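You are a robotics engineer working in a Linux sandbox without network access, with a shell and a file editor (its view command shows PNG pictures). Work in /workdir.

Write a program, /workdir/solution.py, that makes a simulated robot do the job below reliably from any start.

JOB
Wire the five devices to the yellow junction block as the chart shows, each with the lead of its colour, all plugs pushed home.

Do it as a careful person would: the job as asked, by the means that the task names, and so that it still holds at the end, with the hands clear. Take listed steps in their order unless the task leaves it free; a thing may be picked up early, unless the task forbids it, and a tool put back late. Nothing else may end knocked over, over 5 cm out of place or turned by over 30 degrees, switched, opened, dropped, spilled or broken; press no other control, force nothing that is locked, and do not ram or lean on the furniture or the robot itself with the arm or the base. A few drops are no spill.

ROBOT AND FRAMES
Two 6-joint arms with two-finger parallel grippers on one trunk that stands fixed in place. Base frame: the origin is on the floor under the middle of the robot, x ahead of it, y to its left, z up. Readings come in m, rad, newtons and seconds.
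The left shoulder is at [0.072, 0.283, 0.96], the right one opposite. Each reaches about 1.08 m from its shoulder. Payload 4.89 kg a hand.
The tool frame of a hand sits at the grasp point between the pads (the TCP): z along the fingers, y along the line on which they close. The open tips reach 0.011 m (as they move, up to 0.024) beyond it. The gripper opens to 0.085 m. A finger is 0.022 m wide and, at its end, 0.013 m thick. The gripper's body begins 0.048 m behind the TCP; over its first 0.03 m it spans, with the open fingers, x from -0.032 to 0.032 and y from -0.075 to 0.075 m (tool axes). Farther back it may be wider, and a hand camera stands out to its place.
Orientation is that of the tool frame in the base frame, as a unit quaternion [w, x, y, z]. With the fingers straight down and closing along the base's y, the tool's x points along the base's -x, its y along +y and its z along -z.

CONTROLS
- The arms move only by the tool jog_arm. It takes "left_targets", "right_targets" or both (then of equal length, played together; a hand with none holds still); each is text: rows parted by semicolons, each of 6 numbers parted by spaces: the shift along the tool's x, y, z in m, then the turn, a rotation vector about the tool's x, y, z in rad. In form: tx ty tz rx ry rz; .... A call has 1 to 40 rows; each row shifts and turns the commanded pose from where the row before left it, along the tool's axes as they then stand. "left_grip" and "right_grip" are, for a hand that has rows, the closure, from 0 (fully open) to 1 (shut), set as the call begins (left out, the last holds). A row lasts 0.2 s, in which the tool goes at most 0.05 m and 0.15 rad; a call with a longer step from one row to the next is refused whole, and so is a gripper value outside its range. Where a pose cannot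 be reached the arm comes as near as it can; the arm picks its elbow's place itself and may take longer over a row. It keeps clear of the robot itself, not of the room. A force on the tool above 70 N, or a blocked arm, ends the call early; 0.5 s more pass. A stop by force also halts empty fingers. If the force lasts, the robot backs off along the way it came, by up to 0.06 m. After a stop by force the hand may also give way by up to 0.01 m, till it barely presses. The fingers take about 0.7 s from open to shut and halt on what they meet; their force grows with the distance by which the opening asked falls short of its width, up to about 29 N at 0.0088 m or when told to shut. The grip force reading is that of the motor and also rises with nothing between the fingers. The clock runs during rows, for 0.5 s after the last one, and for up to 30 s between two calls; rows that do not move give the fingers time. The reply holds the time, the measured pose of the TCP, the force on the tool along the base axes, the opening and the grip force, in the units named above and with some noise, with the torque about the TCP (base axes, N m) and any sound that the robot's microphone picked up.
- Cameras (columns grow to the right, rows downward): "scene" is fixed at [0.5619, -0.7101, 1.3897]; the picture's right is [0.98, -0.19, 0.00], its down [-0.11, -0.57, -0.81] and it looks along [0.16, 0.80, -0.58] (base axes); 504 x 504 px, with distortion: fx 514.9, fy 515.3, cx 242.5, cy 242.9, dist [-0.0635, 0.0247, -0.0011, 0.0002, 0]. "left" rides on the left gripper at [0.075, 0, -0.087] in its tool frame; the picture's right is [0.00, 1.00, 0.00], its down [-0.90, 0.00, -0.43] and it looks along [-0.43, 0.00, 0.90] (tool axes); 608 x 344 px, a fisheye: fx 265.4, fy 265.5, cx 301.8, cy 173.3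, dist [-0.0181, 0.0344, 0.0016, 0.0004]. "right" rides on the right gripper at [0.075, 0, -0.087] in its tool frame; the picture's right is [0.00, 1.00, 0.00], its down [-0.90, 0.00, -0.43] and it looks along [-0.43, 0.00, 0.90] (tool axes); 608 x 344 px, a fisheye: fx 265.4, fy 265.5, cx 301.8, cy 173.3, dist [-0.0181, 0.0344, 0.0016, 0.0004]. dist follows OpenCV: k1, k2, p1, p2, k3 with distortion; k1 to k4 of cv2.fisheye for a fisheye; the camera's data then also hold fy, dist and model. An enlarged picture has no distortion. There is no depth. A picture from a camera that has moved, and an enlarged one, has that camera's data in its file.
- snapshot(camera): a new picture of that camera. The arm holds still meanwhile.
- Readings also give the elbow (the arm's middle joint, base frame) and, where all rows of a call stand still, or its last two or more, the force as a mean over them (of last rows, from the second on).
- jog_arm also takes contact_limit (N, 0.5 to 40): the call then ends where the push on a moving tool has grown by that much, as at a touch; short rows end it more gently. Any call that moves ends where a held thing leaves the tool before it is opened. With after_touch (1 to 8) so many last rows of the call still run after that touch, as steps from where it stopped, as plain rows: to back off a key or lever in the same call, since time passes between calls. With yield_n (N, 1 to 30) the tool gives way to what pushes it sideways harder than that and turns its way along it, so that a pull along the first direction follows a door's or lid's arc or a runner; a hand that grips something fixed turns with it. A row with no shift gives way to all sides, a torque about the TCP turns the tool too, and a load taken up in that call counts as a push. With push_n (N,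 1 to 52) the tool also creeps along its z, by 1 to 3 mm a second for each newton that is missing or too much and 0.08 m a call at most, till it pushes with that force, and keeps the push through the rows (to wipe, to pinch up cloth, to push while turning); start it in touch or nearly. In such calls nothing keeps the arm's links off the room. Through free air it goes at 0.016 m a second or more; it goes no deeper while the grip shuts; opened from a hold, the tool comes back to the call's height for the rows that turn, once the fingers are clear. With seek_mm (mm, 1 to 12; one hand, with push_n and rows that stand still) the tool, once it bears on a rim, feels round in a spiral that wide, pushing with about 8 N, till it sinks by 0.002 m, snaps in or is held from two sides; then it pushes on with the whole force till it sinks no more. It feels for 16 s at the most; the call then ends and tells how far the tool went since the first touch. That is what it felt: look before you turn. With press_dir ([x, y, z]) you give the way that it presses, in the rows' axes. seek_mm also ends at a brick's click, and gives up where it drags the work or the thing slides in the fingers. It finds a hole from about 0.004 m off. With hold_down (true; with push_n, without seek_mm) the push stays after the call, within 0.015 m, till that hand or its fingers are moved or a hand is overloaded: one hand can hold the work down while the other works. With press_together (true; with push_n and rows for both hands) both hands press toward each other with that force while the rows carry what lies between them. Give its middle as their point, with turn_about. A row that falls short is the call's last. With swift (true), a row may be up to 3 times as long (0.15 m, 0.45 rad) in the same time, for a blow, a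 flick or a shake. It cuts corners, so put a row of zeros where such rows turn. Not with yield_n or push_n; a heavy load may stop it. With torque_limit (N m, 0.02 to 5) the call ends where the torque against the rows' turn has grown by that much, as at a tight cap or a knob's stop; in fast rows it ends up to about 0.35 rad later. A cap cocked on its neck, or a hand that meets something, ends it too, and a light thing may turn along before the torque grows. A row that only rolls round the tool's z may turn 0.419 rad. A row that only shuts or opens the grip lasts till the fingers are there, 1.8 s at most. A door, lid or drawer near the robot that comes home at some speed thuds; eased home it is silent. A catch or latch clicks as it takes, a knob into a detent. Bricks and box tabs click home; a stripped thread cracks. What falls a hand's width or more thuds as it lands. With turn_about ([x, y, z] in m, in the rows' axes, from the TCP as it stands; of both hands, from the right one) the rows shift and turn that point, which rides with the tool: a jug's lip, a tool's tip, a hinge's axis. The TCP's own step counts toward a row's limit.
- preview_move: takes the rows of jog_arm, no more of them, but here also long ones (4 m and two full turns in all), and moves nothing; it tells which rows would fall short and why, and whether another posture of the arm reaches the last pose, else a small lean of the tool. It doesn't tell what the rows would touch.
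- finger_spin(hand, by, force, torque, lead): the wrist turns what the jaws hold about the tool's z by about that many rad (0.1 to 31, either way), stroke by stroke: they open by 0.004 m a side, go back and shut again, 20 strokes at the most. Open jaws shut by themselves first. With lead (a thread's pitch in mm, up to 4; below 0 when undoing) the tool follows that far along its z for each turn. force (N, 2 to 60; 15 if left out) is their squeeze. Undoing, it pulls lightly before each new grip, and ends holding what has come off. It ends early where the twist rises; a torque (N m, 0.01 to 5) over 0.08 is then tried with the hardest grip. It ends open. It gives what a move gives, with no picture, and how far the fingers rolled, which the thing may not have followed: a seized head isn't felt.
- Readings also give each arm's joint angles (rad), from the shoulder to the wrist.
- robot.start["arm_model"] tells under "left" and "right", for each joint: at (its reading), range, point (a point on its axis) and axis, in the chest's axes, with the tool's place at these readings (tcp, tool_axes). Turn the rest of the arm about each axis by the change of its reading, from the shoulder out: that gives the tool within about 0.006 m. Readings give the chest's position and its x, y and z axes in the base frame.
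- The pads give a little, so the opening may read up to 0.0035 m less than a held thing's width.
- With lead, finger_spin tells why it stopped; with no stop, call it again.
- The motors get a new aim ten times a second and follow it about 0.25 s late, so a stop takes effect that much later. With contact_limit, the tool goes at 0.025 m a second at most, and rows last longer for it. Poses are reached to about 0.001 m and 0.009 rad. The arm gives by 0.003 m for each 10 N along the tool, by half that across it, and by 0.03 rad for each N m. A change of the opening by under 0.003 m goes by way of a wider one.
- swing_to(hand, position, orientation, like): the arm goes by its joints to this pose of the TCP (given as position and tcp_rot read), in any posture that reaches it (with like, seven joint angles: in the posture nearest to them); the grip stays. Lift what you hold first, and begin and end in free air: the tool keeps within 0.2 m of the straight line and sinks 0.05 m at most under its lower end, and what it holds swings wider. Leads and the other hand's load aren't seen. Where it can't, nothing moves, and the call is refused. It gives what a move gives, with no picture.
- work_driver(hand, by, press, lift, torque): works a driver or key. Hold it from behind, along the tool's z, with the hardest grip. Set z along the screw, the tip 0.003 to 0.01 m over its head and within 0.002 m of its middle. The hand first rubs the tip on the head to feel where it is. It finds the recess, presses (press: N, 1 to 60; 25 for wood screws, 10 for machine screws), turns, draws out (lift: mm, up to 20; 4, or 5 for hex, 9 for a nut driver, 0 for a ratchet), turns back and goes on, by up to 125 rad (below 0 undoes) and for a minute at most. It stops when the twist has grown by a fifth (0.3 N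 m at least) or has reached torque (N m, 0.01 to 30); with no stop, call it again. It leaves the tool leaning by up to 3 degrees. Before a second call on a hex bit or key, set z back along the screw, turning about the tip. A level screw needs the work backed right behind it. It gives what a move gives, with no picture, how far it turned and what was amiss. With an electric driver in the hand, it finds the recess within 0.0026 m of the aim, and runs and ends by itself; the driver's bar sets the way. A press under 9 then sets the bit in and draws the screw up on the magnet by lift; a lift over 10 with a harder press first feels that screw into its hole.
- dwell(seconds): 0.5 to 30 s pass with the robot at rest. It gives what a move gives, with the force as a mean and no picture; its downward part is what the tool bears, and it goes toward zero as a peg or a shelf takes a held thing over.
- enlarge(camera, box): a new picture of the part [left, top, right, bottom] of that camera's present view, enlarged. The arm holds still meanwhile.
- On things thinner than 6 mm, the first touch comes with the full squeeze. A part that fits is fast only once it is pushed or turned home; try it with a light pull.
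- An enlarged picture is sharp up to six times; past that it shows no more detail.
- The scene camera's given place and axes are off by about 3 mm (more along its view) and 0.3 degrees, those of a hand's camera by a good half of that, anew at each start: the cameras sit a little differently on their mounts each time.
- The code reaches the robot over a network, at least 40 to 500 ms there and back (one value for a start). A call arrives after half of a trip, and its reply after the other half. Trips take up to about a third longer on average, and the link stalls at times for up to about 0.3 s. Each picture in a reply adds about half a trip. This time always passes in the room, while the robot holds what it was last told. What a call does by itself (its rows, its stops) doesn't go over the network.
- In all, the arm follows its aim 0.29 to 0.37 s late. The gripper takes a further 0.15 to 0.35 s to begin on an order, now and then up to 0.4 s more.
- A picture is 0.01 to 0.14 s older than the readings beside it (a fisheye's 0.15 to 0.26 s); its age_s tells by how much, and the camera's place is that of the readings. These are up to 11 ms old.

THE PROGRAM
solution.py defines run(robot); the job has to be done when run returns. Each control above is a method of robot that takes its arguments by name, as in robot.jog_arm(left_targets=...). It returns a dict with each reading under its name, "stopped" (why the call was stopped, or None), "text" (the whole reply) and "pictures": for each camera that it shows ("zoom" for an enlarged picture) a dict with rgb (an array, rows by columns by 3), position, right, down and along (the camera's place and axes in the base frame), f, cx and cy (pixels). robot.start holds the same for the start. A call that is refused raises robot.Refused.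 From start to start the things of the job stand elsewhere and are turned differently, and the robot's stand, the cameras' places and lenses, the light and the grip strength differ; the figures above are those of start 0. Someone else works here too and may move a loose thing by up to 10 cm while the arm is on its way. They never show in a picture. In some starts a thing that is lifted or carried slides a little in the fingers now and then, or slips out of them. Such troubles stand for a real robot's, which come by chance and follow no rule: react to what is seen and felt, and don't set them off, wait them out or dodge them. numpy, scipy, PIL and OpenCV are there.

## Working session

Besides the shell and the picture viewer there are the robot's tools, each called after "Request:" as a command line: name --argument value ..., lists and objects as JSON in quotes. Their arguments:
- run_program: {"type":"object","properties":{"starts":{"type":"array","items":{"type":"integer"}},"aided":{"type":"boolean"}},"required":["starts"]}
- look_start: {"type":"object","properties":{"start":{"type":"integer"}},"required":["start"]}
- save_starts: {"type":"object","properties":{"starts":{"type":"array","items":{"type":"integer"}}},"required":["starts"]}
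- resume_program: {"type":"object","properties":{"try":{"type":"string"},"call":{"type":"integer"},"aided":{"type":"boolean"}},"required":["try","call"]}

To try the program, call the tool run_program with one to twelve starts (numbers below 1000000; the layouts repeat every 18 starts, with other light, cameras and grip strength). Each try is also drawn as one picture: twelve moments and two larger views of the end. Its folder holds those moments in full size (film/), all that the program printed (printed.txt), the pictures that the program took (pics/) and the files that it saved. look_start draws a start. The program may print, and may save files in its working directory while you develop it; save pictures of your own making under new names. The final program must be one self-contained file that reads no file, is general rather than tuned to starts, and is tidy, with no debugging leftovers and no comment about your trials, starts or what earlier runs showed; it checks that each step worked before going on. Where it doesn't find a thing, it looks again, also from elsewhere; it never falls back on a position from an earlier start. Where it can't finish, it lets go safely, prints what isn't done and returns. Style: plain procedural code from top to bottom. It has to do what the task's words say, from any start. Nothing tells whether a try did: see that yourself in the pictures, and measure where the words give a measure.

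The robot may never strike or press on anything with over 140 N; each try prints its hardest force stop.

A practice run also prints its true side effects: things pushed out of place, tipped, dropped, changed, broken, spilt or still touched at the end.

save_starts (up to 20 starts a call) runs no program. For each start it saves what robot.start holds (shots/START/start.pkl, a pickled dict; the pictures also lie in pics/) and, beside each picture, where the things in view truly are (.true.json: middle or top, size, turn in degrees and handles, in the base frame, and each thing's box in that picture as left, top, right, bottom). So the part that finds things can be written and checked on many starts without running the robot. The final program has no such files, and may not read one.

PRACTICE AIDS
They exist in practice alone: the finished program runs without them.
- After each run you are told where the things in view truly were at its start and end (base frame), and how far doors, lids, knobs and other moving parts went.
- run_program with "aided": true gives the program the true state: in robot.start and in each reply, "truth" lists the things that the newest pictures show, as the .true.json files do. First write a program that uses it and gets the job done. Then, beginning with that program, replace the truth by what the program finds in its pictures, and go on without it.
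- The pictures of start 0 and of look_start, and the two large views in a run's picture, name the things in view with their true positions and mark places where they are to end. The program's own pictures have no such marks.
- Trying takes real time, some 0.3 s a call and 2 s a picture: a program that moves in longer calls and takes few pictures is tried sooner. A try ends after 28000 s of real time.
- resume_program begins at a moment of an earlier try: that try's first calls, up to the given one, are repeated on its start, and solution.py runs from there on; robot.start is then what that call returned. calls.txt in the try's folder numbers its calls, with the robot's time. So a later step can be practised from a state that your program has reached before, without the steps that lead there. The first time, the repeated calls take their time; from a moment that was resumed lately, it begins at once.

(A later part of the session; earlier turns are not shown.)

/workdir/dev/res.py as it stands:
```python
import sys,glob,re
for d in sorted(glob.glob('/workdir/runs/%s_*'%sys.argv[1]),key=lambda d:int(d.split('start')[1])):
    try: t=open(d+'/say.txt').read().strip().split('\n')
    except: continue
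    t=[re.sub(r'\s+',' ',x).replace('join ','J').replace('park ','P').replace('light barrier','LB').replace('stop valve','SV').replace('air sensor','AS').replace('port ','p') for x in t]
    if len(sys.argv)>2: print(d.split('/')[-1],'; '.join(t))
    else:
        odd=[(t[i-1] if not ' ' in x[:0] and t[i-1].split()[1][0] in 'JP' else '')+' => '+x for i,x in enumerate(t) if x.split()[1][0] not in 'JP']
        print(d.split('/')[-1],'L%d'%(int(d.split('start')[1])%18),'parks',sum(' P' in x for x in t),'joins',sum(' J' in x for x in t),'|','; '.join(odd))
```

Request:
run_program --starts '[37,38,39,42,45,49,50,51]' --aided true

```text
start 37: the program ran to its end; ended at 1150 s after 466 calls; force stops 0; side effects: none; picture: runs/012_start37/film.png
truly, at the start (base frame, m): green lead middle [0.639, 0.27, 0.743]; green plug middle [0.753, 0.27, 0.746], turned -113.0 degrees; green plug middle [0.718, 0.188, 0.746], turned -114.0 degrees; red lead middle [0.679, 0.221, 0.744]; red plug middle [0.793, 0.205, 0.746], turned -121.0 degrees; red plug middle [0.745, 0.128, 0.746], turned -121.0 degrees; white lead middle [0.735, 0.055, 0.743]; white plug middle [0.842, 0.095, 0.746], turned -92.0 degrees; white plug middle [0.838, 0.005, 0.746], turned -92.0 degrees; blue lead middle [0.636, -0.015, 0.743]; blue plug middle [0.723, 0.058, 0.747], turned -72.0 degrees; blue plug middle [0.75, -0.028, 0.746], turned -73.0 degrees; yellow lead middle [0.715, -0.26, 0.743]; yellow plug middle [0.781, -0.166, 0.746], turned -58.0 degrees; yellow plug middle [0.829, -0.242, 0.746], turned -58.0 degrees
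truly, at the end (base frame, m): green lead middle [0.818, 0.133, 0.779]; green plug middle [0.873, 0.229, 0.785], turned -85.0 degrees; green plug middle [0.873, 0.016, 0.785], turned -92.0 degrees; red lead middle [0.816, 0.197, 0.778]; red plug middle [0.874, 0.095, 0.785], turned -91.0 degrees; red plug middle [0.874, 0.299, 0.785], turned -88.0 degrees; white lead middle [0.789, 0.067, 0.773]; white plug middle [0.874, -0.025, 0.785], turned -90.0 degrees; white plug middle [0.874, 0.16, 0.785], turned -90.0 degrees; blue lead middle [0.78, -0.1, 0.765]; blue plug middle [0.874, -0.13, 0.785], turned -90.0 degrees; blue plug middle [0.874, -0.065, 0.785], turned -90.0 degrees; yellow lead middle [0.797, -0.073, 0.781]; yellow plug middle [0.874, -0.2, 0.785], turned -90.0 degrees; yellow plug middle [0.874, 0.055, 0.785], turned -89.0 degrees
All five devices are wired.

start 38: the program ran to its end; ended at 900 s after 391 calls; force stops 0; side effects: none; picture: runs/012_start38/film.png
truly, at the start (base frame, m): green lead middle [0.65, 0.1, 0.743]; green plug middle [0.76, 0.13, 0.746], turned -98.0 degrees; green plug middle [0.748, 0.041, 0.746], turned -98.0 degrees; red lead middle [0.623, -0.078, 0.743]; red plug middle [0.718, -0.014, 0.746], turned -79.0 degrees; red plug middle [0.735, -0.103, 0.746], turned -79.0 degrees; white lead middle [0.691, -0.196, 0.743]; white plug middle [0.796, -0.152, 0.746], turned -91.0 degrees; white plug middle [0.796, -0.242, 0.746], turned -90.0 degrees; blue lead middle [0.646, -0.237, 0.744]; blue plug middle [0.757, -0.203, 0.746], turned -93.0 degrees; blue plug middle [0.745, -0.291, 0.746], turned -96.0 degrees; yellow lead middle [0.573, -0.321, 0.743]; yellow plug middle [0.67, -0.259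, 0.747], turned -77.0 degrees; yellow plug middle [0.684, -0.348, 0.746], turned -82.0 degrees
truly, at the end (base frame, m): green lead middle [0.741, -0.025, 0.777]; green plug middle [0.824, -0.135, 0.785], turned -91.0 degrees; green plug middle [0.824, 0.08, 0.785], turned -90.0 degrees; red lead middle [0.733, 0.047, 0.763]; red plug middle [0.824, 0.15, 0.785], turned -90.0 degrees; red plug middle [0.824, -0.055, 0.785], turned -90.0 degrees; white lead middle [0.738, -0.096, 0.763]; white plug middle [0.824, 0.01, 0.785], turned -89.0 degrees; white plug middle [0.823, -0.136, 0.752], turned -42.0 degrees; blue lead middle [0.729, -0.218, 0.767]; blue plug middle [0.824, -0.215, 0.785], turned -91.0 degrees; blue plug middle [0.824, -0.28, 0.785], turned -90.0 degrees; yellow lead middle [0.746, -0.223, 0.782]; yellow plug middle [0.824, -0.349, 0.785], turned -91.0 degrees; yellow plug middle [0.824, -0.095, 0.785], turned -89.0 degrees
Not done: white lead to port 4.

start 39: the program ran to its end; ended at 828 s after 353 calls; force stops 0; side effects: none; picture: runs/012_start39/film.png
truly, at the start (base frame, m): green lead middle [0.636, 0.048, 0.743]; green plug middle [0.722, 0.126, 0.746], turned -71.0 degrees; green plug middle [0.746, 0.042, 0.746], turned -68.0 degrees; red lead middle [0.686, 0.045, 0.744]; red plug middle [0.795, 0.084, 0.746], turned -95.0 degrees; red plug middle [0.786, -0.006, 0.746], turned -90.0 degrees; white lead middle [0.656, -0.165, 0.743]; white plug middle [0.704, -0.074, 0.746], turned -59.0 degrees; white plug middle [0.776, -0.134, 0.746], turned -56.0 degrees; blue lead middle [0.654, -0.195, 0.745]; blue plug middle [0.768, -0.193, 0.747], turned -110.0 degrees; blue plug middle [0.734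, -0.275, 0.746], turned -113.0 degrees; yellow lead middle [0.649, -0.405, 0.743]; yellow plug middle [0.756, -0.363, 0.746], turned -92.0 degrees; yellow plug middle [0.753, -0.453, 0.746], turned -92.0 degrees
truly, at the end (base frame, m): green lead middle [0.742, -0.027, 0.771]; green plug middle [0.823, -0.134, 0.785], turned -92.0 degrees; green plug middle [0.824, 0.08, 0.785], turned -90.0 degrees; red lead middle [0.73, 0.047, 0.767]; red plug middle [0.822, 0.15, 0.784], turned -91.0 degrees; red plug middle [0.824, -0.055, 0.785], turned -90.0 degrees; white lead middle [0.728, -0.082, 0.766]; white plug middle [0.824, 0.01, 0.785], turned -90.0 degrees; white plug middle [0.823, -0.175, 0.785], turned -91.0 degrees; blue lead middle [0.721, -0.248, 0.765]; blue plug middle [0.823, -0.215, 0.786], turned -89.0 degrees; blue plug middle [0.824, -0.28, 0.785], turned -90.0 degrees; yellow lead middle [0.746, -0.223, 0.781]; yellow plug middle [0.824, -0.35, 0.785], turned -90.0 degrees; yellow plug middle [0.824, -0.095, 0.785], turned -90.0 degrees
All five devices are wired.

start 42: the program ran to its end; ended at 699 s after 257 calls; force stops 0; side effects: none; picture: runs/012_start42/film.png
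truly, at the start (base frame, m): green lead middle [0.619, 0.242, 0.742]; green plug middle [0.731, 0.267, 0.746], turned -100.0 degrees; green plug middle [0.714, 0.179, 0.747], turned -100.0 degrees; red lead middle [0.702, 0.17, 0.743]; red plug middle [0.802, 0.226, 0.746], turned -84.0 degrees; red plug middle [0.812, 0.137, 0.746], turned -84.0 degrees; white lead middle [0.688, 0.041, 0.743]; white plug middle [0.79, 0.095, 0.746], turned -85.0 degrees; white plug middle [0.797, 0.005, 0.746], turned -85.0 degrees; blue lead middle [0.716, -0.09, 0.743]; blue plug middle [0.825, -0.055, 0.746], turned -95.0 degrees; blue plug middle [0.817, -0.144, 0.746], turned -95.0 degrees; yellow lead middle [0.704, -0.276, 0.743]; yellow plug middle [0.801, -0.216, 0.746], turned -81.0 degrees; yellow plug middle [0.814, -0.305, 0.746], turned -81.0 degrees
truly, at the end (base frame, m): green lead middle [0.79, 0.125, 0.779]; green plug middle [0.874, 0.015, 0.785], turned -91.0 degrees; green plug middle [0.874, 0.23, 0.785], turned -89.0 degrees; red lead middle [0.782, 0.197, 0.766]; red plug middle [0.873, 0.3, 0.785], turned -89.0 degrees; red plug middle [0.873, 0.095, 0.785], turned -90.0 degrees; white lead middle [0.78, 0.067, 0.763]; white plug middle [0.874, 0.16, 0.785], turned -90.0 degrees; white plug middle [0.874, -0.025, 0.785], turned -90.0 degrees; blue lead middle [0.772, -0.098, 0.764]; blue plug middle [0.874, -0.065, 0.785], turned -90.0 degrees; blue plug middle [0.874, -0.13, 0.785], turned -90.0 degrees; yellow lead middle [0.796, -0.073, 0.783]; yellow plug middle [0.874, -0.2, 0.785], turned -91.0 degrees; yellow plug middle [0.874, 0.055, 0.786], turned -89.0 degrees
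All five devices are wired.

start 45: the program ran to its end; ended at 678 s after 275 calls; force stops 0; side effects: none; picture: runs/012_start45/film.png
truly, at the start (base frame, m): green lead middle [0.677, 0.249, 0.743]; green plug middle [0.765, 0.322, 0.746], turned -74.0 degrees; green plug middle [0.79, 0.235, 0.746], turned -74.0 degrees; red lead middle [0.663, 0.035, 0.744]; red plug middle [0.785, 0.034, 0.746], turned -109.0 degrees; red plug middle [0.729, -0.057, 0.747], turned -120.0 degrees; white lead middle [0.671, -0.058, 0.743]; white plug middle [0.777, -0.013, 0.746], turned -89.0 degrees; white plug middle [0.776, -0.103, 0.746], turned -90.0 degrees; blue lead middle [0.644, -0.186, 0.743]; blue plug middle [0.754, -0.155, 0.746], turned -98.0 degrees; blue plug middle [0.742, -0.245, 0.746], turned -98.0 degrees; yellow lead middle [0.634, -0.332, 0.743]; yellow plug middle [0.746, -0.311, 0.746], turned -103.0 degrees; yellow plug middle [0.727, -0.399, 0.746], turned -102.0 degrees
truly, at the end (base frame, m): green lead middle [0.741, 0.026, 0.778]; green plug middle [0.824, -0.084, 0.785], turned -92.0 degrees; green plug middle [0.823, 0.13, 0.785], turned -89.0 degrees; red lead middle [0.732, 0.097, 0.766]; red plug middle [0.823, 0.2, 0.785], turned -89.0 degrees; red plug middle [0.824, -0.005, 0.785], turned -90.0 degrees; white lead middle [0.73, -0.031, 0.763]; white plug middle [0.824, 0.06, 0.785], turned -89.0 degrees; white plug middle [0.824, -0.125, 0.785], turned -90.0 degrees; blue lead middle [0.737, -0.167, 0.77]; blue plug middle [0.823, -0.165, 0.786], turned -90.0 degrees; blue plug middle [0.824, -0.23, 0.785], turned -89.0 degrees; yellow lead middle [0.747, -0.171, 0.77]; yellow plug middle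 [0.824, -0.299, 0.785], turned -92.0 degrees; yellow plug middle [0.824, -0.045, 0.785], turned -89.0 degrees
All five devices are wired.

start 49: the program ran to its end; ended at 1195 s after 446 calls; force stops 0; side effects: none; picture: runs/012_start49/film.png
truly, at the start (base frame, m): green lead middle [0.642, 0.29, 0.743]; green plug middle [0.742, 0.347, 0.746], turned -83.0 degrees; green plug middle [0.752, 0.257, 0.746], turned -83.0 degrees; red lead middle [0.596, 0.039, 0.743]; red plug middle [0.684, 0.111, 0.746], turned -74.0 degrees; red plug middle [0.709, 0.025, 0.746], turned -74.0 degrees; white lead middle [0.674, 0.047, 0.744]; white plug middle [0.79, 0.042, 0.746], turned -118.0 degrees; white plug middle [0.747, -0.038, 0.746], turned -118.0 degrees; blue lead middle [0.632, -0.141, 0.743]; blue plug middle [0.737, -0.097, 0.746], turned -91.0 degrees; blue plug middle [0.736, -0.187, 0.746], turned -91.0 degrees; yellow lead middle [0.655, -0.281, 0.743]; yellow plug middle [0.765, -0.251, 0.746], turned -98.0 degrees; yellow plug middle [0.753, -0.34, 0.746], turned -98.0 degrees
truly, at the end (base frame, m): green lead middle [0.74, 0.073, 0.775]; green plug middle [0.824, -0.035, 0.785], turned -90.0 degrees; green plug middle [0.824, 0.18, 0.785], turned -89.0 degrees; red lead middle [0.734, 0.146, 0.762]; red plug middle [0.824, 0.25, 0.785], turned -89.0 degrees; red plug middle [0.824, 0.045, 0.785], turned -90.0 degrees; white lead middle [0.728, 0.017, 0.769]; white plug middle [0.824, 0.11, 0.784], turned -91.0 degrees; white plug middle [0.824, -0.075, 0.785], turned -91.0 degrees; blue lead middle [0.722, -0.147, 0.764]; blue plug middle [0.824, -0.115, 0.785], turned -90.0 degrees; blue plug middle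 [0.824, -0.18, 0.785], turned -90.0 degrees; yellow lead middle [0.747, -0.122, 0.783]; yellow plug middle [0.824, -0.249, 0.785], turned -92.0 degrees; yellow plug middle [0.824, 0.005, 0.785], turned -89.0 degrees
All five devices are wired.

start 50: the program ran to its end; ended at 654 s after 258 calls; force stops 0; side effects: none; picture: runs/012_start50/film.png
truly, at the start (base frame, m): green lead middle [0.745, 0.282, 0.743]; green plug middle [0.86, 0.279, 0.746], turned -114.0 degrees; green plug middle [0.823, 0.197, 0.746], turned -114.0 degrees; red lead middle [0.723, 0.095, 0.743]; red plug middle [0.833, 0.062, 0.746], turned -130.0 degrees; red plug middle [0.775, -0.007, 0.746], turned -130.0 degrees; white lead middle [0.696, -0.119, 0.743]; white plug middle [0.798, -0.068, 0.746], turned -86.0 degrees; white plug middle [0.804, -0.157, 0.746], turned -86.0 degrees; blue lead middle [0.693, -0.22, 0.743]; blue plug middle [0.806, -0.206, 0.746], turned -106.0 degrees; blue plug middle [0.781, -0.293, 0.746], turned -106.0 degrees; yellow lead middle [0.7, -0.398, 0.743]; yellow plug middle [0.811, -0.372, 0.746], turned -100.0 degrees; yellow plug middle [0.796, -0.461, 0.746], turned -100.0 degrees
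truly, at the end (base frame, m): green lead middle [0.79, -0.025, 0.78]; green plug middle [0.874, -0.134, 0.785], turned -92.0 degrees; green plug middle [0.874, 0.08, 0.785], turned -89.0 degrees; red lead middle [0.782, 0.047, 0.766]; red plug middle [0.874, 0.15, 0.785], turned -89.0 degrees; red plug middle [0.874, -0.055, 0.785], turned -90.0 degrees; white lead middle [0.779, -0.083, 0.763]; white plug middle [0.873, 0.01, 0.785], turned -88.0 degrees; white plug middle [0.874, -0.175, 0.785], turned -90.0 degrees; blue lead middle [0.771, -0.248, 0.765]; blue plug middle [0.874, -0.215, 0.785], turned -90.0 degrees; blue plug middle [0.873, -0.28, 0.786], turned -89.0 degrees; yellow lead middle [0.797, -0.223, 0.785]; yellow plug middle [0.874, -0.35, 0.785], turned -91.0 degrees; yellow plug middle [0.874, -0.095, 0.785], turned -89.0 degrees
All five devices are wired.

start 51: the program ran to its end; ended at 904 s after 334 calls; force stops 0; side effects: none; picture: runs/012_start51/film.png
truly, at the start (base frame, m): green lead middle [0.621, 0.239, 0.742]; green plug middle [0.723, 0.29, 0.746], turned -87.0 degrees; green plug middle [0.728, 0.2, 0.747], turned -86.0 degrees; red lead middle [0.743, 0.185, 0.743]; red plug middle [0.847, 0.232, 0.746], turned -89.0 degrees; red plug middle [0.848, 0.142, 0.746], turned -89.0 degrees; white lead middle [0.737, 0.061, 0.743]; white plug middle [0.845, 0.101, 0.746], turned -94.0 degrees; white plug middle [0.839, 0.011, 0.746], turned -94.0 degrees; blue lead middle [0.693, -0.066, 0.743]; blue plug middle [0.759, 0.026, 0.747], turned -73.0 degrees; blue plug middle [0.786, -0.06, 0.746], turned -73.0 degrees; yellow lead middle [0.604, -0.115, 0.739]; yellow plug middle [0.715, -0.089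, 0.747], turned -100.0 degrees; yellow plug middle [0.699, -0.178, 0.746], turned -100.0 degrees
truly, at the end (base frame, m): green lead middle [0.785, 0.119, 0.775]; green plug middle [0.874, 0.015, 0.785], turned -86.0 degrees; green plug middle [0.874, 0.23, 0.785], turned -89.0 degrees; red lead middle [0.783, 0.198, 0.764]; red plug middle [0.874, 0.3, 0.785], turned -89.0 degrees; red plug middle [0.874, 0.095, 0.785], turned -91.0 degrees; white lead middle [0.78, 0.067, 0.762]; white plug middle [0.874, 0.16, 0.785], turned -90.0 degrees; white plug middle [0.874, -0.025, 0.785], turned -90.0 degrees; blue lead middle [0.786, -0.12, 0.765]; blue plug middle [0.874, -0.065, 0.785], turned -90.0 degrees; blue plug middle [0.873, -0.131, 0.784], turned -90.0 degrees; yellow lead middle [0.798, -0.07, 0.78]; yellow plug middle [0.874, -0.2, 0.785], turned -91.0 degrees; yellow plug middle [0.874, 0.055, 0.785], turned -89.0 degrees
All five devices are wired.
```

```bash
cd /workdir && ls && ls runs | tail -20 && python3 dev/res.py 012 | cut -c1-260 | head -120
```

```text
__pycache__
build.sh
dev
pics
runs
shots
solution.py
src
start0
007_start24
007_start25
007_start27
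007_start31
007_start32
007_start33
008_start0
008_start8
009_start8
010_start0
011_start36
011_start44
012_start37
012_start38
012_start39
012_start42
012_start45
012_start49
012_start50
012_start51
012_start37 L1 parks 14 joins 18 | 509 Jblue 0.11 beacon => 526 relay 0.051000000000000004 False True; 798 Jgreen 0.28 SV => 807 no hold; 811 Jgreen 0.25 SV => 829 no hold; 832 Jgreen 0.34 SV => 838 no hold; 841 Jgreen 0.25 SV => 846 no hold; 849 Jgreen 0.32 S
012_start38 L2 parks 10 joins 20 | 443 Jwhite 0.10 buzzer => 466 relay 0.0 False True;  => 480 not seen white;  => 480 no hold;  => 482 not seen white;  => 482 no hold; 486 Jwhite 0.14 buzzer => 524 not seen white;  => 524 no hold;  => 527 not seen white;  => 
012_start39 L3 parks 4 joins 16 | 285 Jwhite 0.07 buzzer => 309 relay 0.0 False True; 324 Jwhite 0.14 buzzer => 342 relay 0.0 False True; 360 Jwhite 0.09 buzzer => 381 relay 0.0 False True; 399 Jwhite 0.15 buzzer => 417 relay 0.0 False True; 436 Jwhite 0.09 bu
012_start42 L6 parks 4 joins 10 | 
012_start45 L9 parks 3 joins 11 | 131 Jblue -0.07 p5 => 201 relay 0.0 False True
012_start49 L13 parks 8 joins 22 | 106 Pred 0.15>0.27 => 128 no hold; 404 Jwhite 0.13 buzzer => 426 relay 0.0 False True; 587 Jred 0.18 p1 => 608 no hold; 611 Jred 0.18 p1 => 630 no hold; 634 Jred 0.18 p1 => 655 no hold; 658 Jred 0.17 p1 => 677 no hold; 680 Jr
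012_start50 L14 parks 2 joins 12 | 227 Jwhite 0.07 buzzer => 252 relay 0.0 False True; 433 Jgreen 0.41 p3 => 451 relay 0.036 False True
012_start51 L15 parks 8 joins 12 | 371 Jblue 0.01 p5 => 390 relay 0.066 False True; 670 Jgreen 0.41 p3 => 710 relay 0.0 False True
```

```bash
cd /workdir && wc -l src/* && cat src/10_head.py src/20_geom.py src/30_sockets.py
```

```text
   45 src/10_head.py
   89 src/20_geom.py
   80 src/30_sockets.py
  127 src/40_leads.py
   63 src/50_outline.py
  112 src/60_motion.py
  345 src/70_steps.py
  127 src/80_run.py
   45 src/dev_spy.py
 1033 total
"""Wire the five devices to the yellow junction block, each with the lead of its colour.

The hand cameras find the row of sockets and the leads on the mat. The leads are first laid apart, so that no plug
ends up under a lead that is already connected, and are then plugged in from the inside outward.
"""
from types import SimpleNamespace

import cv2
import numpy as np
from scipy import ndimage
from scipy.spatial.transform import Rotation

# The wiring chart: each lead joins one port of the block and one device.
CHART = {'red': ('port 1', 'light barrier'), 'yellow': ('port 2', 'air sensor'), 'green': ('port 3', 'stop valve'),
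         'white': ('port 4', 'buzzer'), 'blue': ('port 5', 'beacon')}
HUES = {'red': (0, 24), 'yellow': (55, 22), 'green': (132, 38), 'blue': (218, 28)}  # degrees: middle, half width

# The parts, in m. A plug's lengths count from its middle.
PORT_PITCH = 0.04
SOCKET_HEIGHT = 0.045
PLUG_RADIUS = 0.0068
COLLAR_END = 0.016
PIN_END = 0.0255
BODY_MIDDLE = -0.005
LEAD_REACH = 0.23  # how far apart a lead's plugs may lie without pulling at each other

# The edges of a plug in mm: arcs (place, radius, from and to which angle, points) and flanks (place and radius twice, points).
PLUG_ARCS = ((-14.75, 6.9, 75, 145, 8), (-14.75, 6.9, 215, 285, 8), (-14.55, 6.75, -65, 65, 12),
             (6.85, 6.8, -60, 60, 18), (10.2, 6.65, -55, 55, 8), (16.3, 6.65, -60, 60, 12))
PLUG_FLANKS = ((-25.5, 3.0, -17, 4.15, 6), (-31, 2.05, -28.5, 2.05, 2))

# The robot.
SIDE = {'left': 1, 'right': -1}
ARM_ROOT = np.array([0.06, 0.42, 0.96])  # where the left arm turns
ARM_REACH = 0.92  # from there to the wrist
WRIST_LENGTH = 0.2
TIP_DEPTH = 0.0263  # the lowest corner of the leaning fingers lies so far under the TCP
PAD_DEPTH = 0.0205  # a plug is held so far beyond the TCP
LEAN = 0.25  # the fingers lean forward, which keeps the gripper's body away from the devices
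GRIP_PLUG, GRIP_CABLE, GRIP_SHUT = 0.71, 0.84, 1.0
GENTLE = 5.0  # N; a seated plug takes about twice as much to pull out

UP = np.array([0.0, 0.0, 1.0])


# ---------------------------------------------------------------- geometry

def heading(yaw):
    return np.array([np.cos(yaw), np.sin(yaw), 0.0])


def leftward(yaw):
    return np.array([-np.sin(yaw), np.cos(yaw), 0.0])


def unit(vector):
    return vector / np.linalg.norm(vector)


def wrap(angle):
    return (angle + np.pi) % (2 * np.pi) - np.pi


def grid(*axes):
    return np.stack(np.meshgrid(*axes, indexing='ij'), -1).reshape(-1, len(axes))


def turned(vector):
    return Rotation.from_rotvec(vector).as_matrix()


def tool_axes(yaw, lean):
    """The fingers point down and lean toward the given heading; the camera is behind them."""
    return turned(yaw * UP) @ turned([0, -lean, 0]) @ np.diag([-1.0, 1.0, -1.0])


def tool_pose(reply, hand):
    w, x, y, z = reply[hand + '_tcp_rot']
    return np.array(reply[hand + '_position']), Rotation.from_quat([x, y, z, w]).as_matrix()


def reach_left(hand, pose):
    """How much farther the arm could stretch at this pose."""
    position, axes = pose
    return ARM_REACH - np.linalg.norm(position - WRIST_LENGTH * axes[:, 2] - ARM_ROOT * [1, SIDE[hand], 1])


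def within_reach(hand, pose):
    """The pose, moved toward the arm's own side as far as it takes to reach it."""
    position, axes = pose
    for _ in range(40):
        if reach_left(hand, (position, axes)) > 0:
            break
        position = position + [-0.002, 0.01 * SIDE[hand], 0]
    return position, axes


def camera_axes(pic):
    return np.array([pic['right'], pic['down'], pic['along']], float)


def project(pic, points):
    """Pixels of points in a hand camera's picture, fisheye or enlarged."""
    x, y, z = np.moveaxis((np.asarray(points, float) - pic['position']) @ camera_axes(pic).T, -1, 0)
    if pic.get('model') == 'fisheye':
        radius = np.hypot(x, y) + 1e-12
        angle = np.arctan2(radius, z)
        scale = angle * np.polyval([*pic['dist'][::-1], 1], angle ** 2) / radius
    else:
        scale = 1 / np.maximum(z, 1e-6)
    return np.stack([pic['cx'] + pic['f'] * x * scale, pic['cy'] + pic.get('fy', pic['f']) * y * scale], -1)


def sight_line(pic, pixel):
    lens = np.array([[pic['f'], 0, pic['cx']], [0, pic['fy'], pic['cy']], [0, 0, 1.0]])
    x, y = cv2.fisheye.undistortPoints(np.array([[pixel]], float), lens, np.asarray(pic['dist'], float)).ravel()
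    return np.asarray(pic['position']), unit(np.array([x, y, 1.0]) @ camera_axes(pic))


def crossing(lines):
    """The point nearest to some lines (start, direction), and how far the worst of them misses it."""
    across = [np.eye(3) - np.outer(way, way) for _, way in lines]
    point = np.linalg.lstsq(sum(across), sum(m @ start for m, (start, _) in zip(across, lines)), rcond=None)[0]
    return point, max(np.linalg.norm(m @ (point - start)) for m, (start, _) in zip(across, lines))


def plane_view(pic, centre, right, down, size, res):
    """What the picture shows of a flat patch round centre, seen square on at res m a pixel."""
    columns, rows = int(size[0] / res), int(size[1] / res)
    j, i = np.meshgrid(np.arange(columns) - (columns - 1) / 2, np.arange(rows) - (rows - 1) / 2)
    pixels = project(pic, centre + res * (j[..., None] * right + i[..., None] * down)).astype(np.float32)
    return cv2.remap(pic['rgb'], pixels, None, cv2.INTER_CUBIC)


# ---------------------------------------------------------------- seeing the sockets

def block_line(pic):
    """The line of sight to the largest yellow thing in the picture."""
    yellow = cv2.inRange(cv2.cvtColor(pic['rgb'], cv2.COLOR_RGB2HSV), (20, 120, 60), (36, 255, 255))
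    count, _, stats, middles = cv2.connectedComponentsWithStats(cv2.morphologyEx(yellow, cv2.MORPH_OPEN, np.ones((3, 3))))
    if count < 2 or stats[1:, cv2.CC_STAT_AREA].max() < 200:
        return None
    return sight_line(pic, middles[1 + np.argmax(stats[1:, cv2.CC_STAT_AREA])])


def socket_marks(pic, centre, yaw, size, res):
    """Dark holes in bright rings on an upright patch round centre, as (place, clearness), the clearest first."""
    grey = cv2.GaussianBlur(plane_view(pic, centre, -leftward(yaw), -UP, size, res).mean(2), (0, 0), 0.0008 / res)
    ring = np.sort([ndimage.shift(grey, 0.0065 / res * heading(angle)[:2], order=1, mode='nearest')
                    for angle in np.arange(12) * np.pi / 6], axis=0)
    score = (ring[:3].mean(0) - cv2.GaussianBlur(grey, (0, 0), 0.0012 / res)) / (ring[6] + 30)
    marks, near = [], int(0.003 / res)
    for i, j in zip(*np.nonzero((score == ndimage.maximum_filter(score, int(0.01 / res))) & (score > 0.08))):
        top, left = max(i - near, 0), max(j - near, 0)
        peak = np.maximum(score[top:i + near + 1, left:j + near + 1] - score[i, j] / 2, 0)
        down, right = res * (ndimage.center_of_mass(peak) + np.array([top, left]) - (np.array(score.shape) - 1) / 2)
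        marks.append((centre - right * leftward(yaw) - down * UP, score[i, j]))
    return sorted(marks, key=lambda mark: -mark[1])


def find_ports(pic, block):
    """The middle of the block's five evenly spaced ports, and the way the plugs go in."""
    eye = pic['position']
    marks = socket_marks(pic, block - [0.03, 0, 0], 0.0, (0.7, 0.08), 0.0005)
    slopes = np.array([(mark - eye) / (eye[2] - mark[2]) for mark, _ in marks])
    rows = []
    for first in slopes:
        for last in slopes[slopes[:, 1] < first[1]]:
            drop = 4 * PORT_PITCH / np.linalg.norm(first - last)
            middle, yaw = eye + drop * (first + last) / 2, np.arctan2(last[0] - first[0], first[1] - last[1])
            along, off = (eye + drop * slopes - middle) @ leftward(yaw), (eye + drop * slopes - middle) @ heading(yaw)
            miss = max(np.hypot(along - k * PORT_PITCH, off).min() for k in (-1, 0, 1))
            if np.linalg.norm(middle - block) < 0.07 and abs(yaw) < 0.5 and miss < 0.003:
                rows.append((np.sum(np.abs(off) < 0.003 + 0.02 * np.abs(along)) - 100 * miss, middle, yaw))
    return max(rows, key=lambda row: row[0])[1:] if rows else None


def housing_colour(pic, socket, yaw):
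    face = plane_view(pic, socket - 0.008 * UP, -leftward(yaw), -UP, (0.04, 0.024), 0.001)
    return np.median(np.hstack([face[:, :8], face[:, -8:]]).reshape(-1, 3), axis=0) + 1


def find_sockets(pic, block):
    """All ten sockets by name, and the way the plugs go in."""
    ports = find_ports(pic, block)
    if ports is None:
        return None
    middle, yaw = ports
    marks = [mark for mark, score in socket_marks(pic, middle, yaw, (0.7, 0.02), 0.0004)[:10] if score > 0.17]
    if len(marks) < 10:
        return None

    # All sockets are at one height and in one upright plane.
    eye = pic['position']
    marks = np.array([eye + (mark - eye) * (middle[2] - eye[2]) / (mark[2] - eye[2]) for mark in marks])
    along = (marks - middle) @ leftward(yaw)
    slope, shift = np.polyfit(along, (marks - middle) @ heading(yaw), 1)
    middle, yaw = middle + shift * heading(yaw), yaw - slope
    places = [middle + s * leftward(yaw) for s in sorted(along, reverse=True)]
    ports = [place for place in places if np.linalg.norm(place - middle) < 2.5 * PORT_PITCH]
    devices = [(housing_colour(pic, place, yaw), place) for place in places if np.linalg.norm(place - middle) >= 2.5 * PORT_PITCH]
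    if len(ports) != 5:
        return None

    # The light barrier's housing is blue; the others run from black to white.
    devices.sort(key=lambda device: device[0][2] / device[0][0])
    sockets = {'light barrier': devices.pop()[1]}
    devices.sort(key=lambda device: device[0].sum())
    LOG('housings', [int(d[0].mean()) for d in devices])  # DEV
    sockets.update(zip(('beacon', 'air sensor', 'stop valve', 'buzzer'), (place for _, place in devices)))
    sockets.update(('port %d' % (k + 1), place) for k, place in enumerate(ports))
    return sockets, yaw
```

```bash
cd /workdir && cat src/40_leads.py src/50_outline.py src/60_motion.py
```

```text
# ---------------------------------------------------------------- seeing the leads

def disc(radius):
    return cv2.getStructuringElement(cv2.MORPH_ELLIPSE, (2 * int(round(radius)) + 1,) * 2)


def square(width):
    return np.ones((max(2, int(width)),) * 2, np.uint8)


def colour_layers(img, seen, res):
    """For each lead's colour, how surely each pixel of a view of the grey mat has it (0 to 1)."""
    rgb = cv2.GaussianBlur(img.astype(np.float32), (0, 0), 0.0004 / res)
    mat = np.median(rgb[seen], axis=0) if seen.any() else np.ones(3)
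    cast = 1 + np.clip(mat / mat.mean() - 1, -0.15, 0.15) * np.clip((255 - rgb.min(2, keepdims=True)) / 40, 0, 1)
    hue, saturation, value = cv2.split(cv2.cvtColor((rgb / cast).astype(np.float32), cv2.COLOR_RGB2HSV))
    chroma = saturation * value
    needed = (0.3 - 0.14 * np.clip((value - 225) / 25, 0, 1)) * (value + 15)  # glare washes colours out
    vivid = np.clip(chroma / needed - 0.5, 0, 1)
    layers = {}
    for colour, (middle, half) in HUES.items():
        own = chroma * (np.abs((hue - middle + 180) % 360 - 180) < half)
        share = own / (cv2.dilate(own, square(0.009 / res)) + 1)
        layers[colour] = cv2.morphologyEx(vivid * np.clip(2.5 * share - 0.7, 0, 1), cv2.MORPH_CLOSE, disc(0.002 / res))

    # White is what stands out from both the mat and its own shadow, and is wider than a scratch.
    plain = seen & (cv2.dilate(vivid, disc(0.001 / res)) < 0.3)
    light = rgb.mean(2)
    shadow = cv2.morphologyEx(np.where(plain, light, 255).astype(np.float32), cv2.MORPH_OPEN, disc(0.011 / res))
    coarse = np.where(plain, light, mat.mean()).astype(np.uint8)[::round(0.003 / res), ::round(0.003 / res)]
    around = cv2.resize(cv2.medianBlur(coarse, 17), light.shape[::-1]).astype(np.float32)
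    white = np.minimum((light - shadow) / (0.3 * shadow + 5), (light - around + 4) / np.clip(255 - around, 6, 0.55 * around + 6))
    white = np.clip(2 * white - 0.5, 0, 1) * (vivid < 0.3) * (sum(layers.values()) < 0.3)
    layers['white'] = cv2.morphologyEx(white.astype(np.float32), cv2.MORPH_OPEN, square(0.0026 / res))
    return layers


def top_view(pic, centre, size, res):
    """The colour layers of a level patch round centre; columns run along the base's x, rows along its y."""
    img = plane_view(pic, centre, heading(0), leftward(0), size, res)
    seen = img.max(2) > 8
    corner = centre - res * np.array([img.shape[1] - 1, img.shape[0] - 1, 0]) / 2
    return SimpleNamespace(layers=colour_layers(img, seen, res), seen=seen.astype(np.float32), corner=corner, res=res,
                           eye=np.asarray(pic['position']))


def blurred(view, layer, width):
    return cv2.GaussianBlur(layer, (0, 0), width / view.res)


def sample(view, layer, poses, points):
    """The layer's values at points that are given in the own axes of each pose (x, y, yaw)."""
    poses = np.atleast_2d(poses)
    cos, sin = np.cos(poses[:, 2:]), np.sin(poses[:, 2:])
    x = poses[:, :1] + cos * points[:, 0] - sin * points[:, 1] - view.corner[0]
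    y = poses[:, 1:2] + sin * points[:, 0] + cos * points[:, 1] - view.corner[1]
    return cv2.remap(layer, (x / view.res).astype(np.float32), (y / view.res).astype(np.float32), cv2.INTER_LINEAR)


def plug_pattern():
    """Points round a plug seen from above, with weights for (+) and against (-) its colour."""
    parts = []
    for along, across, weight in (((-15.5, 6.5), (1.5, 6), 1.0), ((-31, -17), (0.8, 0.8), 0.4), ((-15.5, 6.5), (8, 11), -0.8),
                                  ((8, 16), (1.5, 6), -0.5), ((-25, -17), (5.5, 8.5), -0.4)):
        half = grid(np.arange(along[0], along[1] + 0.1, 2.0), np.arange(across[0], across[1] + 0.1, 1.5)) / 1000
        parts.append(np.c_[np.vstack([half, half * [1, -1]]), np.full(2 * len(half), weight / 1.4 / (2 * len(half)))])
    return np.vstack(parts)


def match_plug(view, layer, xy):
    """The pose near xy at which a plug fits the layer best, and how well (1 at best)."""
    pattern, best, steps = plug_pattern(), np.array([*xy, 0.0]), np.arange(-3, 4)
    for shift, turns in ((0.002, np.arange(24) * np.pi / 12), (0.0008, steps * 0.06), (0.0003, steps * 0.017)):
        poses = best + grid(steps * shift, steps * shift, turns)
        scores = sample(view, layer, poses, pattern) @ pattern[:, 2]
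        best = poses[np.argmax(scores)]
    return best, scores.max() * sample(view, view.seen, best, pattern).mean() ** 2


def find_plugs(view, colour, least):
    """The plugs of one colour in a top view that fit at least so well, the best first."""
    layer = blurred(view, view.layers[colour], 0.0006)
    bulk = blurred(view, layer, 0.005)
    peaks = (bulk == cv2.dilate(bulk, square(0.012 / view.res))) & (bulk > 0.4) & (bulk - blurred(view, layer, 0.012) > 0.13)
    fits = [match_plug(view, layer, view.corner[:2] + view.res * cell[::-1]) for cell in np.argwhere(peaks)]
    plugs = []
    for (x, y, yaw), score in sorted(fits, key=lambda fit: -fit[1]):
        centre = np.array([x, y, view.corner[2]])
        if score > least and all(np.linalg.norm(centre - plug.centre) > 0.012 for plug in plugs):
            plugs.append(SimpleNamespace(colour=colour, centre=centre, yaw=wrap(yaw), score=score, view=view))
    return plugs


def follow_cable(plug):
    """Poses (x, y, yaw) along the cable behind a plug, 5 mm apart, where it shows plainly."""
    view, here = plug.view, np.zeros((1, 2))
    own = blurred(view, view.layers[plug.colour], 0.0012)
    path_layer = np.maximum(own, 0.4 * np.max(list(view.layers.values()), axis=0))
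    paths = np.array([[[*(plug.centre - 0.026 * heading(plug.yaw))[:2], plug.yaw]]])
    scores = np.zeros(1)
    for _ in range(14):
        index, bend = grid(np.arange(len(paths)), np.arange(-3, 4) * 0.08).T
        index = index.astype(int)
        x, y, yaw = paths[index, -1].T
        poses = np.c_[x - 0.005 * np.cos(yaw + bend), y - 0.005 * np.sin(yaw + bend), yaw + bend]
        scores = scores[index] + sample(view, path_layer, poses, here)[:, 0] - 3 * bend ** 2
        keep = np.argsort(-scores)[:300]
        paths, scores = np.concatenate([paths[index], poses[:, None]], axis=1)[keep], scores[keep]
    path = paths[0]
    shows = sample(view, own, path, here)[:, 0] > 0.5
    return [(0.026 + 0.005 * k, np.array([*path[k, :2], path[k - 1:k + 3, 2].mean()]))
            for k in range(2, len(path) - 2) if shows[k - 2:k + 3].all()]


def crowding(view, colour, pose, thickness, opening):
    """How many square mm of leads lie where the fingers come down round a part of this thickness."""
    half = opening / 2 + 0.0145
    points = grid(np.arange(-0.013, 0.0141, 0.001), np.arange(-half, half + 1e-4, 0.001))
    beside = np.abs(points[:, 1]) > thickness / 2 + 0.003
    area = 0.0
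    for other, layer in view.layers.items():
        # The steel collar mirrors white and yellow.
        counts = beside | ((other != colour) & ((points[:, 0] < 0.007) | (other not in ('white', 'yellow'))))
        area += np.sum(sample(view, layer, pose, points)[0][counts] > 0.5)
    return area


# ---------------------------------------------------------------- seeing a plug from behind

def edge_layers(img, blur):
    """How clearly the picture changes along each of eight directions at each pixel (0 to 1)."""
    tone = cv2.GaussianBlur(np.sqrt(img.astype(np.float32) + 10), (0, 0), blur)
    gx, gy = blur * cv2.Sobel(tone, cv2.CV_32F, 1, 0), blur * cv2.Sobel(tone, cv2.CV_32F, 0, 1)
    change = np.array([np.linalg.norm(gx * np.cos(a) + gy * np.sin(a), axis=2) for a in np.arange(8) * np.pi / 8], np.float32)
    clear = np.maximum(change - 1.5 * np.roll(change, 4, axis=0), 0)
    return clear / (clear + 4)


def plug_outline(centre, axis, eye):
    """Points on the edges that a plug shows to an eye behind it, and the way each edge runs there."""
    side = unit(np.cross(axis, eye - centre))
    top = np.cross(side, axis)
    points, ways = [], []
    for along, radius, first, last, count in PLUG_ARCS:
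        angle = np.radians(np.linspace(first, last, count))[:, None]
        points.append(along * axis + radius * (np.cos(angle) * top + np.sin(angle) * side))
        ways.append(np.cos(angle) * side - np.sin(angle) * top)
    for along, radius, end_along, end_radius, count in PLUG_FLANKS:
        for sign in (-1, 1):
            way = (end_along - along) * axis + sign * (end_radius - radius) * side
            points.append(along * axis + sign * radius * side + np.linspace(0, 1, count)[:, None] * way)
            ways.append(np.tile(unit(way), (count, 1)))
    return np.vstack(points) / 1000, np.vstack(ways)


def outline_scores(pic, layers, centres, axis):
    """How well a plug with this axis fits the picture's edges at each of the centres."""
    middle = centres.mean(0)
    points, ways = plug_outline(middle, axis, pic['position'])
    run = project(pic, middle + points + 0.001 * ways) - project(pic, middle + points)
    across = np.round(np.arctan2(run[:, 0], -run[:, 1]) * 8 / np.pi).astype(int) % 8
    pixels = project(pic, centres[:, None] + points).astype(np.float32)
    return sum(cv2.remap(layers[k], pixels[:, across == k], None, cv2.INTER_LINEAR).sum(1) for k in set(across)) / len(points)


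def fit_outline(pic, centre, axis, side, ranges):
    """The centre and axis of a plug near the given ones, and how well its edges fit.

    It is sought so far along the axis, to the side and upward (m) and tipped up or down (rad) as ranges says.
    """
    up = np.cross(axis, side)
    frame = np.array([axis, side, up])
    millimetre = 0.001 * pic['f'] / np.linalg.norm(centre - pic['position'])

    def fits_round(layers, middle, shifts, pitches):
        offsets = middle[:3] + grid(*shifts)
        fits = []
        for pitch in middle[3] + pitches:
            scores = outline_scores(pic, layers, centre + offsets @ frame, np.cos(pitch) * axis + np.sin(pitch) * up)
            fits.append((scores.max() - 0.15 * abs(pitch), np.r_[offsets[np.argmax(scores)], pitch]))
        return sorted(fits, key=lambda fit: -fit[0])

    spans = [np.arange(-round(limit / step), round(limit / step) + 1) * step for limit, step in zip(ranges, (0.0008,) * 3 + (0.05,))]
    rough = fits_round(edge_layers(pic['rgb'], 0.45 * millimetre), np.zeros(4), spans[:3], spans[3])
    sharp, steps = edge_layers(pic['rgb'], 0.2 * millimetre), np.arange(-4, 5) * 0.0003
    score, best = max((fits_round(sharp, fit, (steps, steps[2:7], steps), np.arange(-2, 3) * 0.0125)[0] for _, fit in rough[:6]),
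                      key=lambda fit: fit[0])
    return centre + best[:3] @ frame, np.cos(best[3]) * axis + np.sin(best[3]) * up, score


# ---------------------------------------------------------------- moving and taking pictures

def jog(job, rows, **options):
    """Play rows for some hands, and keep track of where each hand is aimed."""
    for hand, steps in rows.items():
        options[hand + '_targets'] = '; '.join(' '.join('%.6f' % value for value in step) for step in steps)
    job.reply = job.robot.jog_arm(**options)
    job.pop_heard |= 'pop' in heard(job)
    for hand, steps in rows.items():
        position, axes = job.aim[hand]
        for step in steps:
            position, axes = position + axes @ step[:3], axes @ turned(step[3:])
        true_position, true_axes = tool_pose(job.reply, hand)
        trust = 1.0 if job.reply['stopped'] else 0.25
        job.aim[hand] = (position + trust * (true_position - position),
                         axes @ turned(trust * Rotation.from_matrix(axes.T @ true_axes).as_rotvec()))


def heard(job):
    return ' '.join(line for line in job.reply['text'].splitlines() if 'heard' in line)


def move(job, paths, step=0.04, rest=1, **options):
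    """Take hands through their lists of poses together. True if they all arrive."""
    rows = {hand: [] for hand in paths}
    poses = {hand: job.aim[hand] for hand in paths}
    for goals in zip(*paths.values()):
        shifts = {hand: goal[0] - poses[hand][0] for hand, goal in zip(paths, goals)}
        turns = {hand: Rotation.from_matrix(poses[hand][1].T @ goal[1]).as_rotvec() for hand, goal in zip(paths, goals)}
        count = 1 + int(max(max(np.linalg.norm(shifts[hand]) / step, np.linalg.norm(turns[hand]) / 0.12) for hand in paths))
        for hand, goal in zip(paths, goals):
            rows[hand] += [np.r_[(poses[hand][1] @ turned(turns[hand] * k / count)).T @ shifts[hand], turns[hand]] / count
                           for k in range(count)]
            poses[hand] = goal
    total = len(rows[next(iter(rows))]) + rest
    for first in range(0, total, 40):
        jog(job, {hand: (steps + [np.zeros(6)] * rest)[first:first + 40] for hand, steps in rows.items()}, **options)
        if job.reply['stopped']:
            return False
    return all(np.linalg.norm(tool_pose(job.reply, hand)[0] - poses[hand][0]) < 0.006 for hand in paths)


def ease(job, hand, *poses):
    """Move slowly and stop at any real resistance."""
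    return move(job, {hand: poses}, step=0.02, contact_limit=GENTLE)


def shifted(job, hand, shift):
    return job.aim[hand][0] + shift, job.aim[hand][1]


def set_grip(job, hand, closure):
    jog(job, {hand: [np.zeros(6)] * 4}, **{hand + '_grip': closure})
    return job.reply[hand + '_width']


def let_go(job, hand, closure=GRIP_PLUG):
    """Open the fingers a little and rise clear of the leads."""
    set_grip(job, hand, closure)
    position, axes = job.aim[hand]
    way = -axes[:, 2]
    clear = position + way * max(0.02, job.table + 0.12 - position[2]), axes
    for _ in range(3):
        if ease(job, hand, clear):
            break


def snapshot(job, hand):
    pic = job.robot.snapshot(camera=hand)['pictures'][hand]
    job.last_picture[hand] = pic, tool_pose(job.reply, hand)
    return pic


def close_view(job, hand, points):
    """An enlarged picture of some points from where the hand is now."""
    pic, (old_position, old_axes) = job.last_picture[hand]
    position, axes = tool_pose(job.reply, hand)
    pixels = project(pic, old_position + (np.asarray(points) - position) @ axes @ old_axes.T)
    rows, columns = pic['rgb'].shape[:2]
    size = int(np.clip(np.ptp(pixels, axis=0).max(), 104, rows))
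    left, top = np.clip((pixels.min(0) + pixels.max(0) - size) / 2, 0, [columns - size, rows - size]).astype(int).tolist()
    return job.robot.enlarge(camera=hand, box=[left, top, left + size, top + size])['pictures']['zoom']


def mat_point(job, s, back, height=0.0):
    """The point s to the left of the block's middle, back before the sockets' face and height over the mat."""
    point = job.middle + s * leftward(job.yaw) - back * heading(job.yaw)
    return np.array([point[0], point[1], job.table + height])


def to_left(job, point):
    return (point - job.middle) @ leftward(job.yaw)


def before_face(job, point):
    return (job.middle - point) @ heading(job.yaw)


def rest_pose(hand):
    return np.array([0.55, 0.5 * SIDE[hand], 1.02]), tool_axes(0, 0.3)


def bring(job, hand, pose, **options):
    """Bring one hand to a pose in free air while the other goes out of its way."""
    return move(job, {other: [within_reach(hand, pose) if other == hand else rest_pose(other)] for other in SIDE}, rest=2, **options)


def over(job, point, height):
    """The pose from which the camera looks steeply down on a point."""
    return np.array([*(point + 0.025 * heading(job.yaw))[:2], job.table + height]), tool_axes(job.yaw, 0.1)
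```

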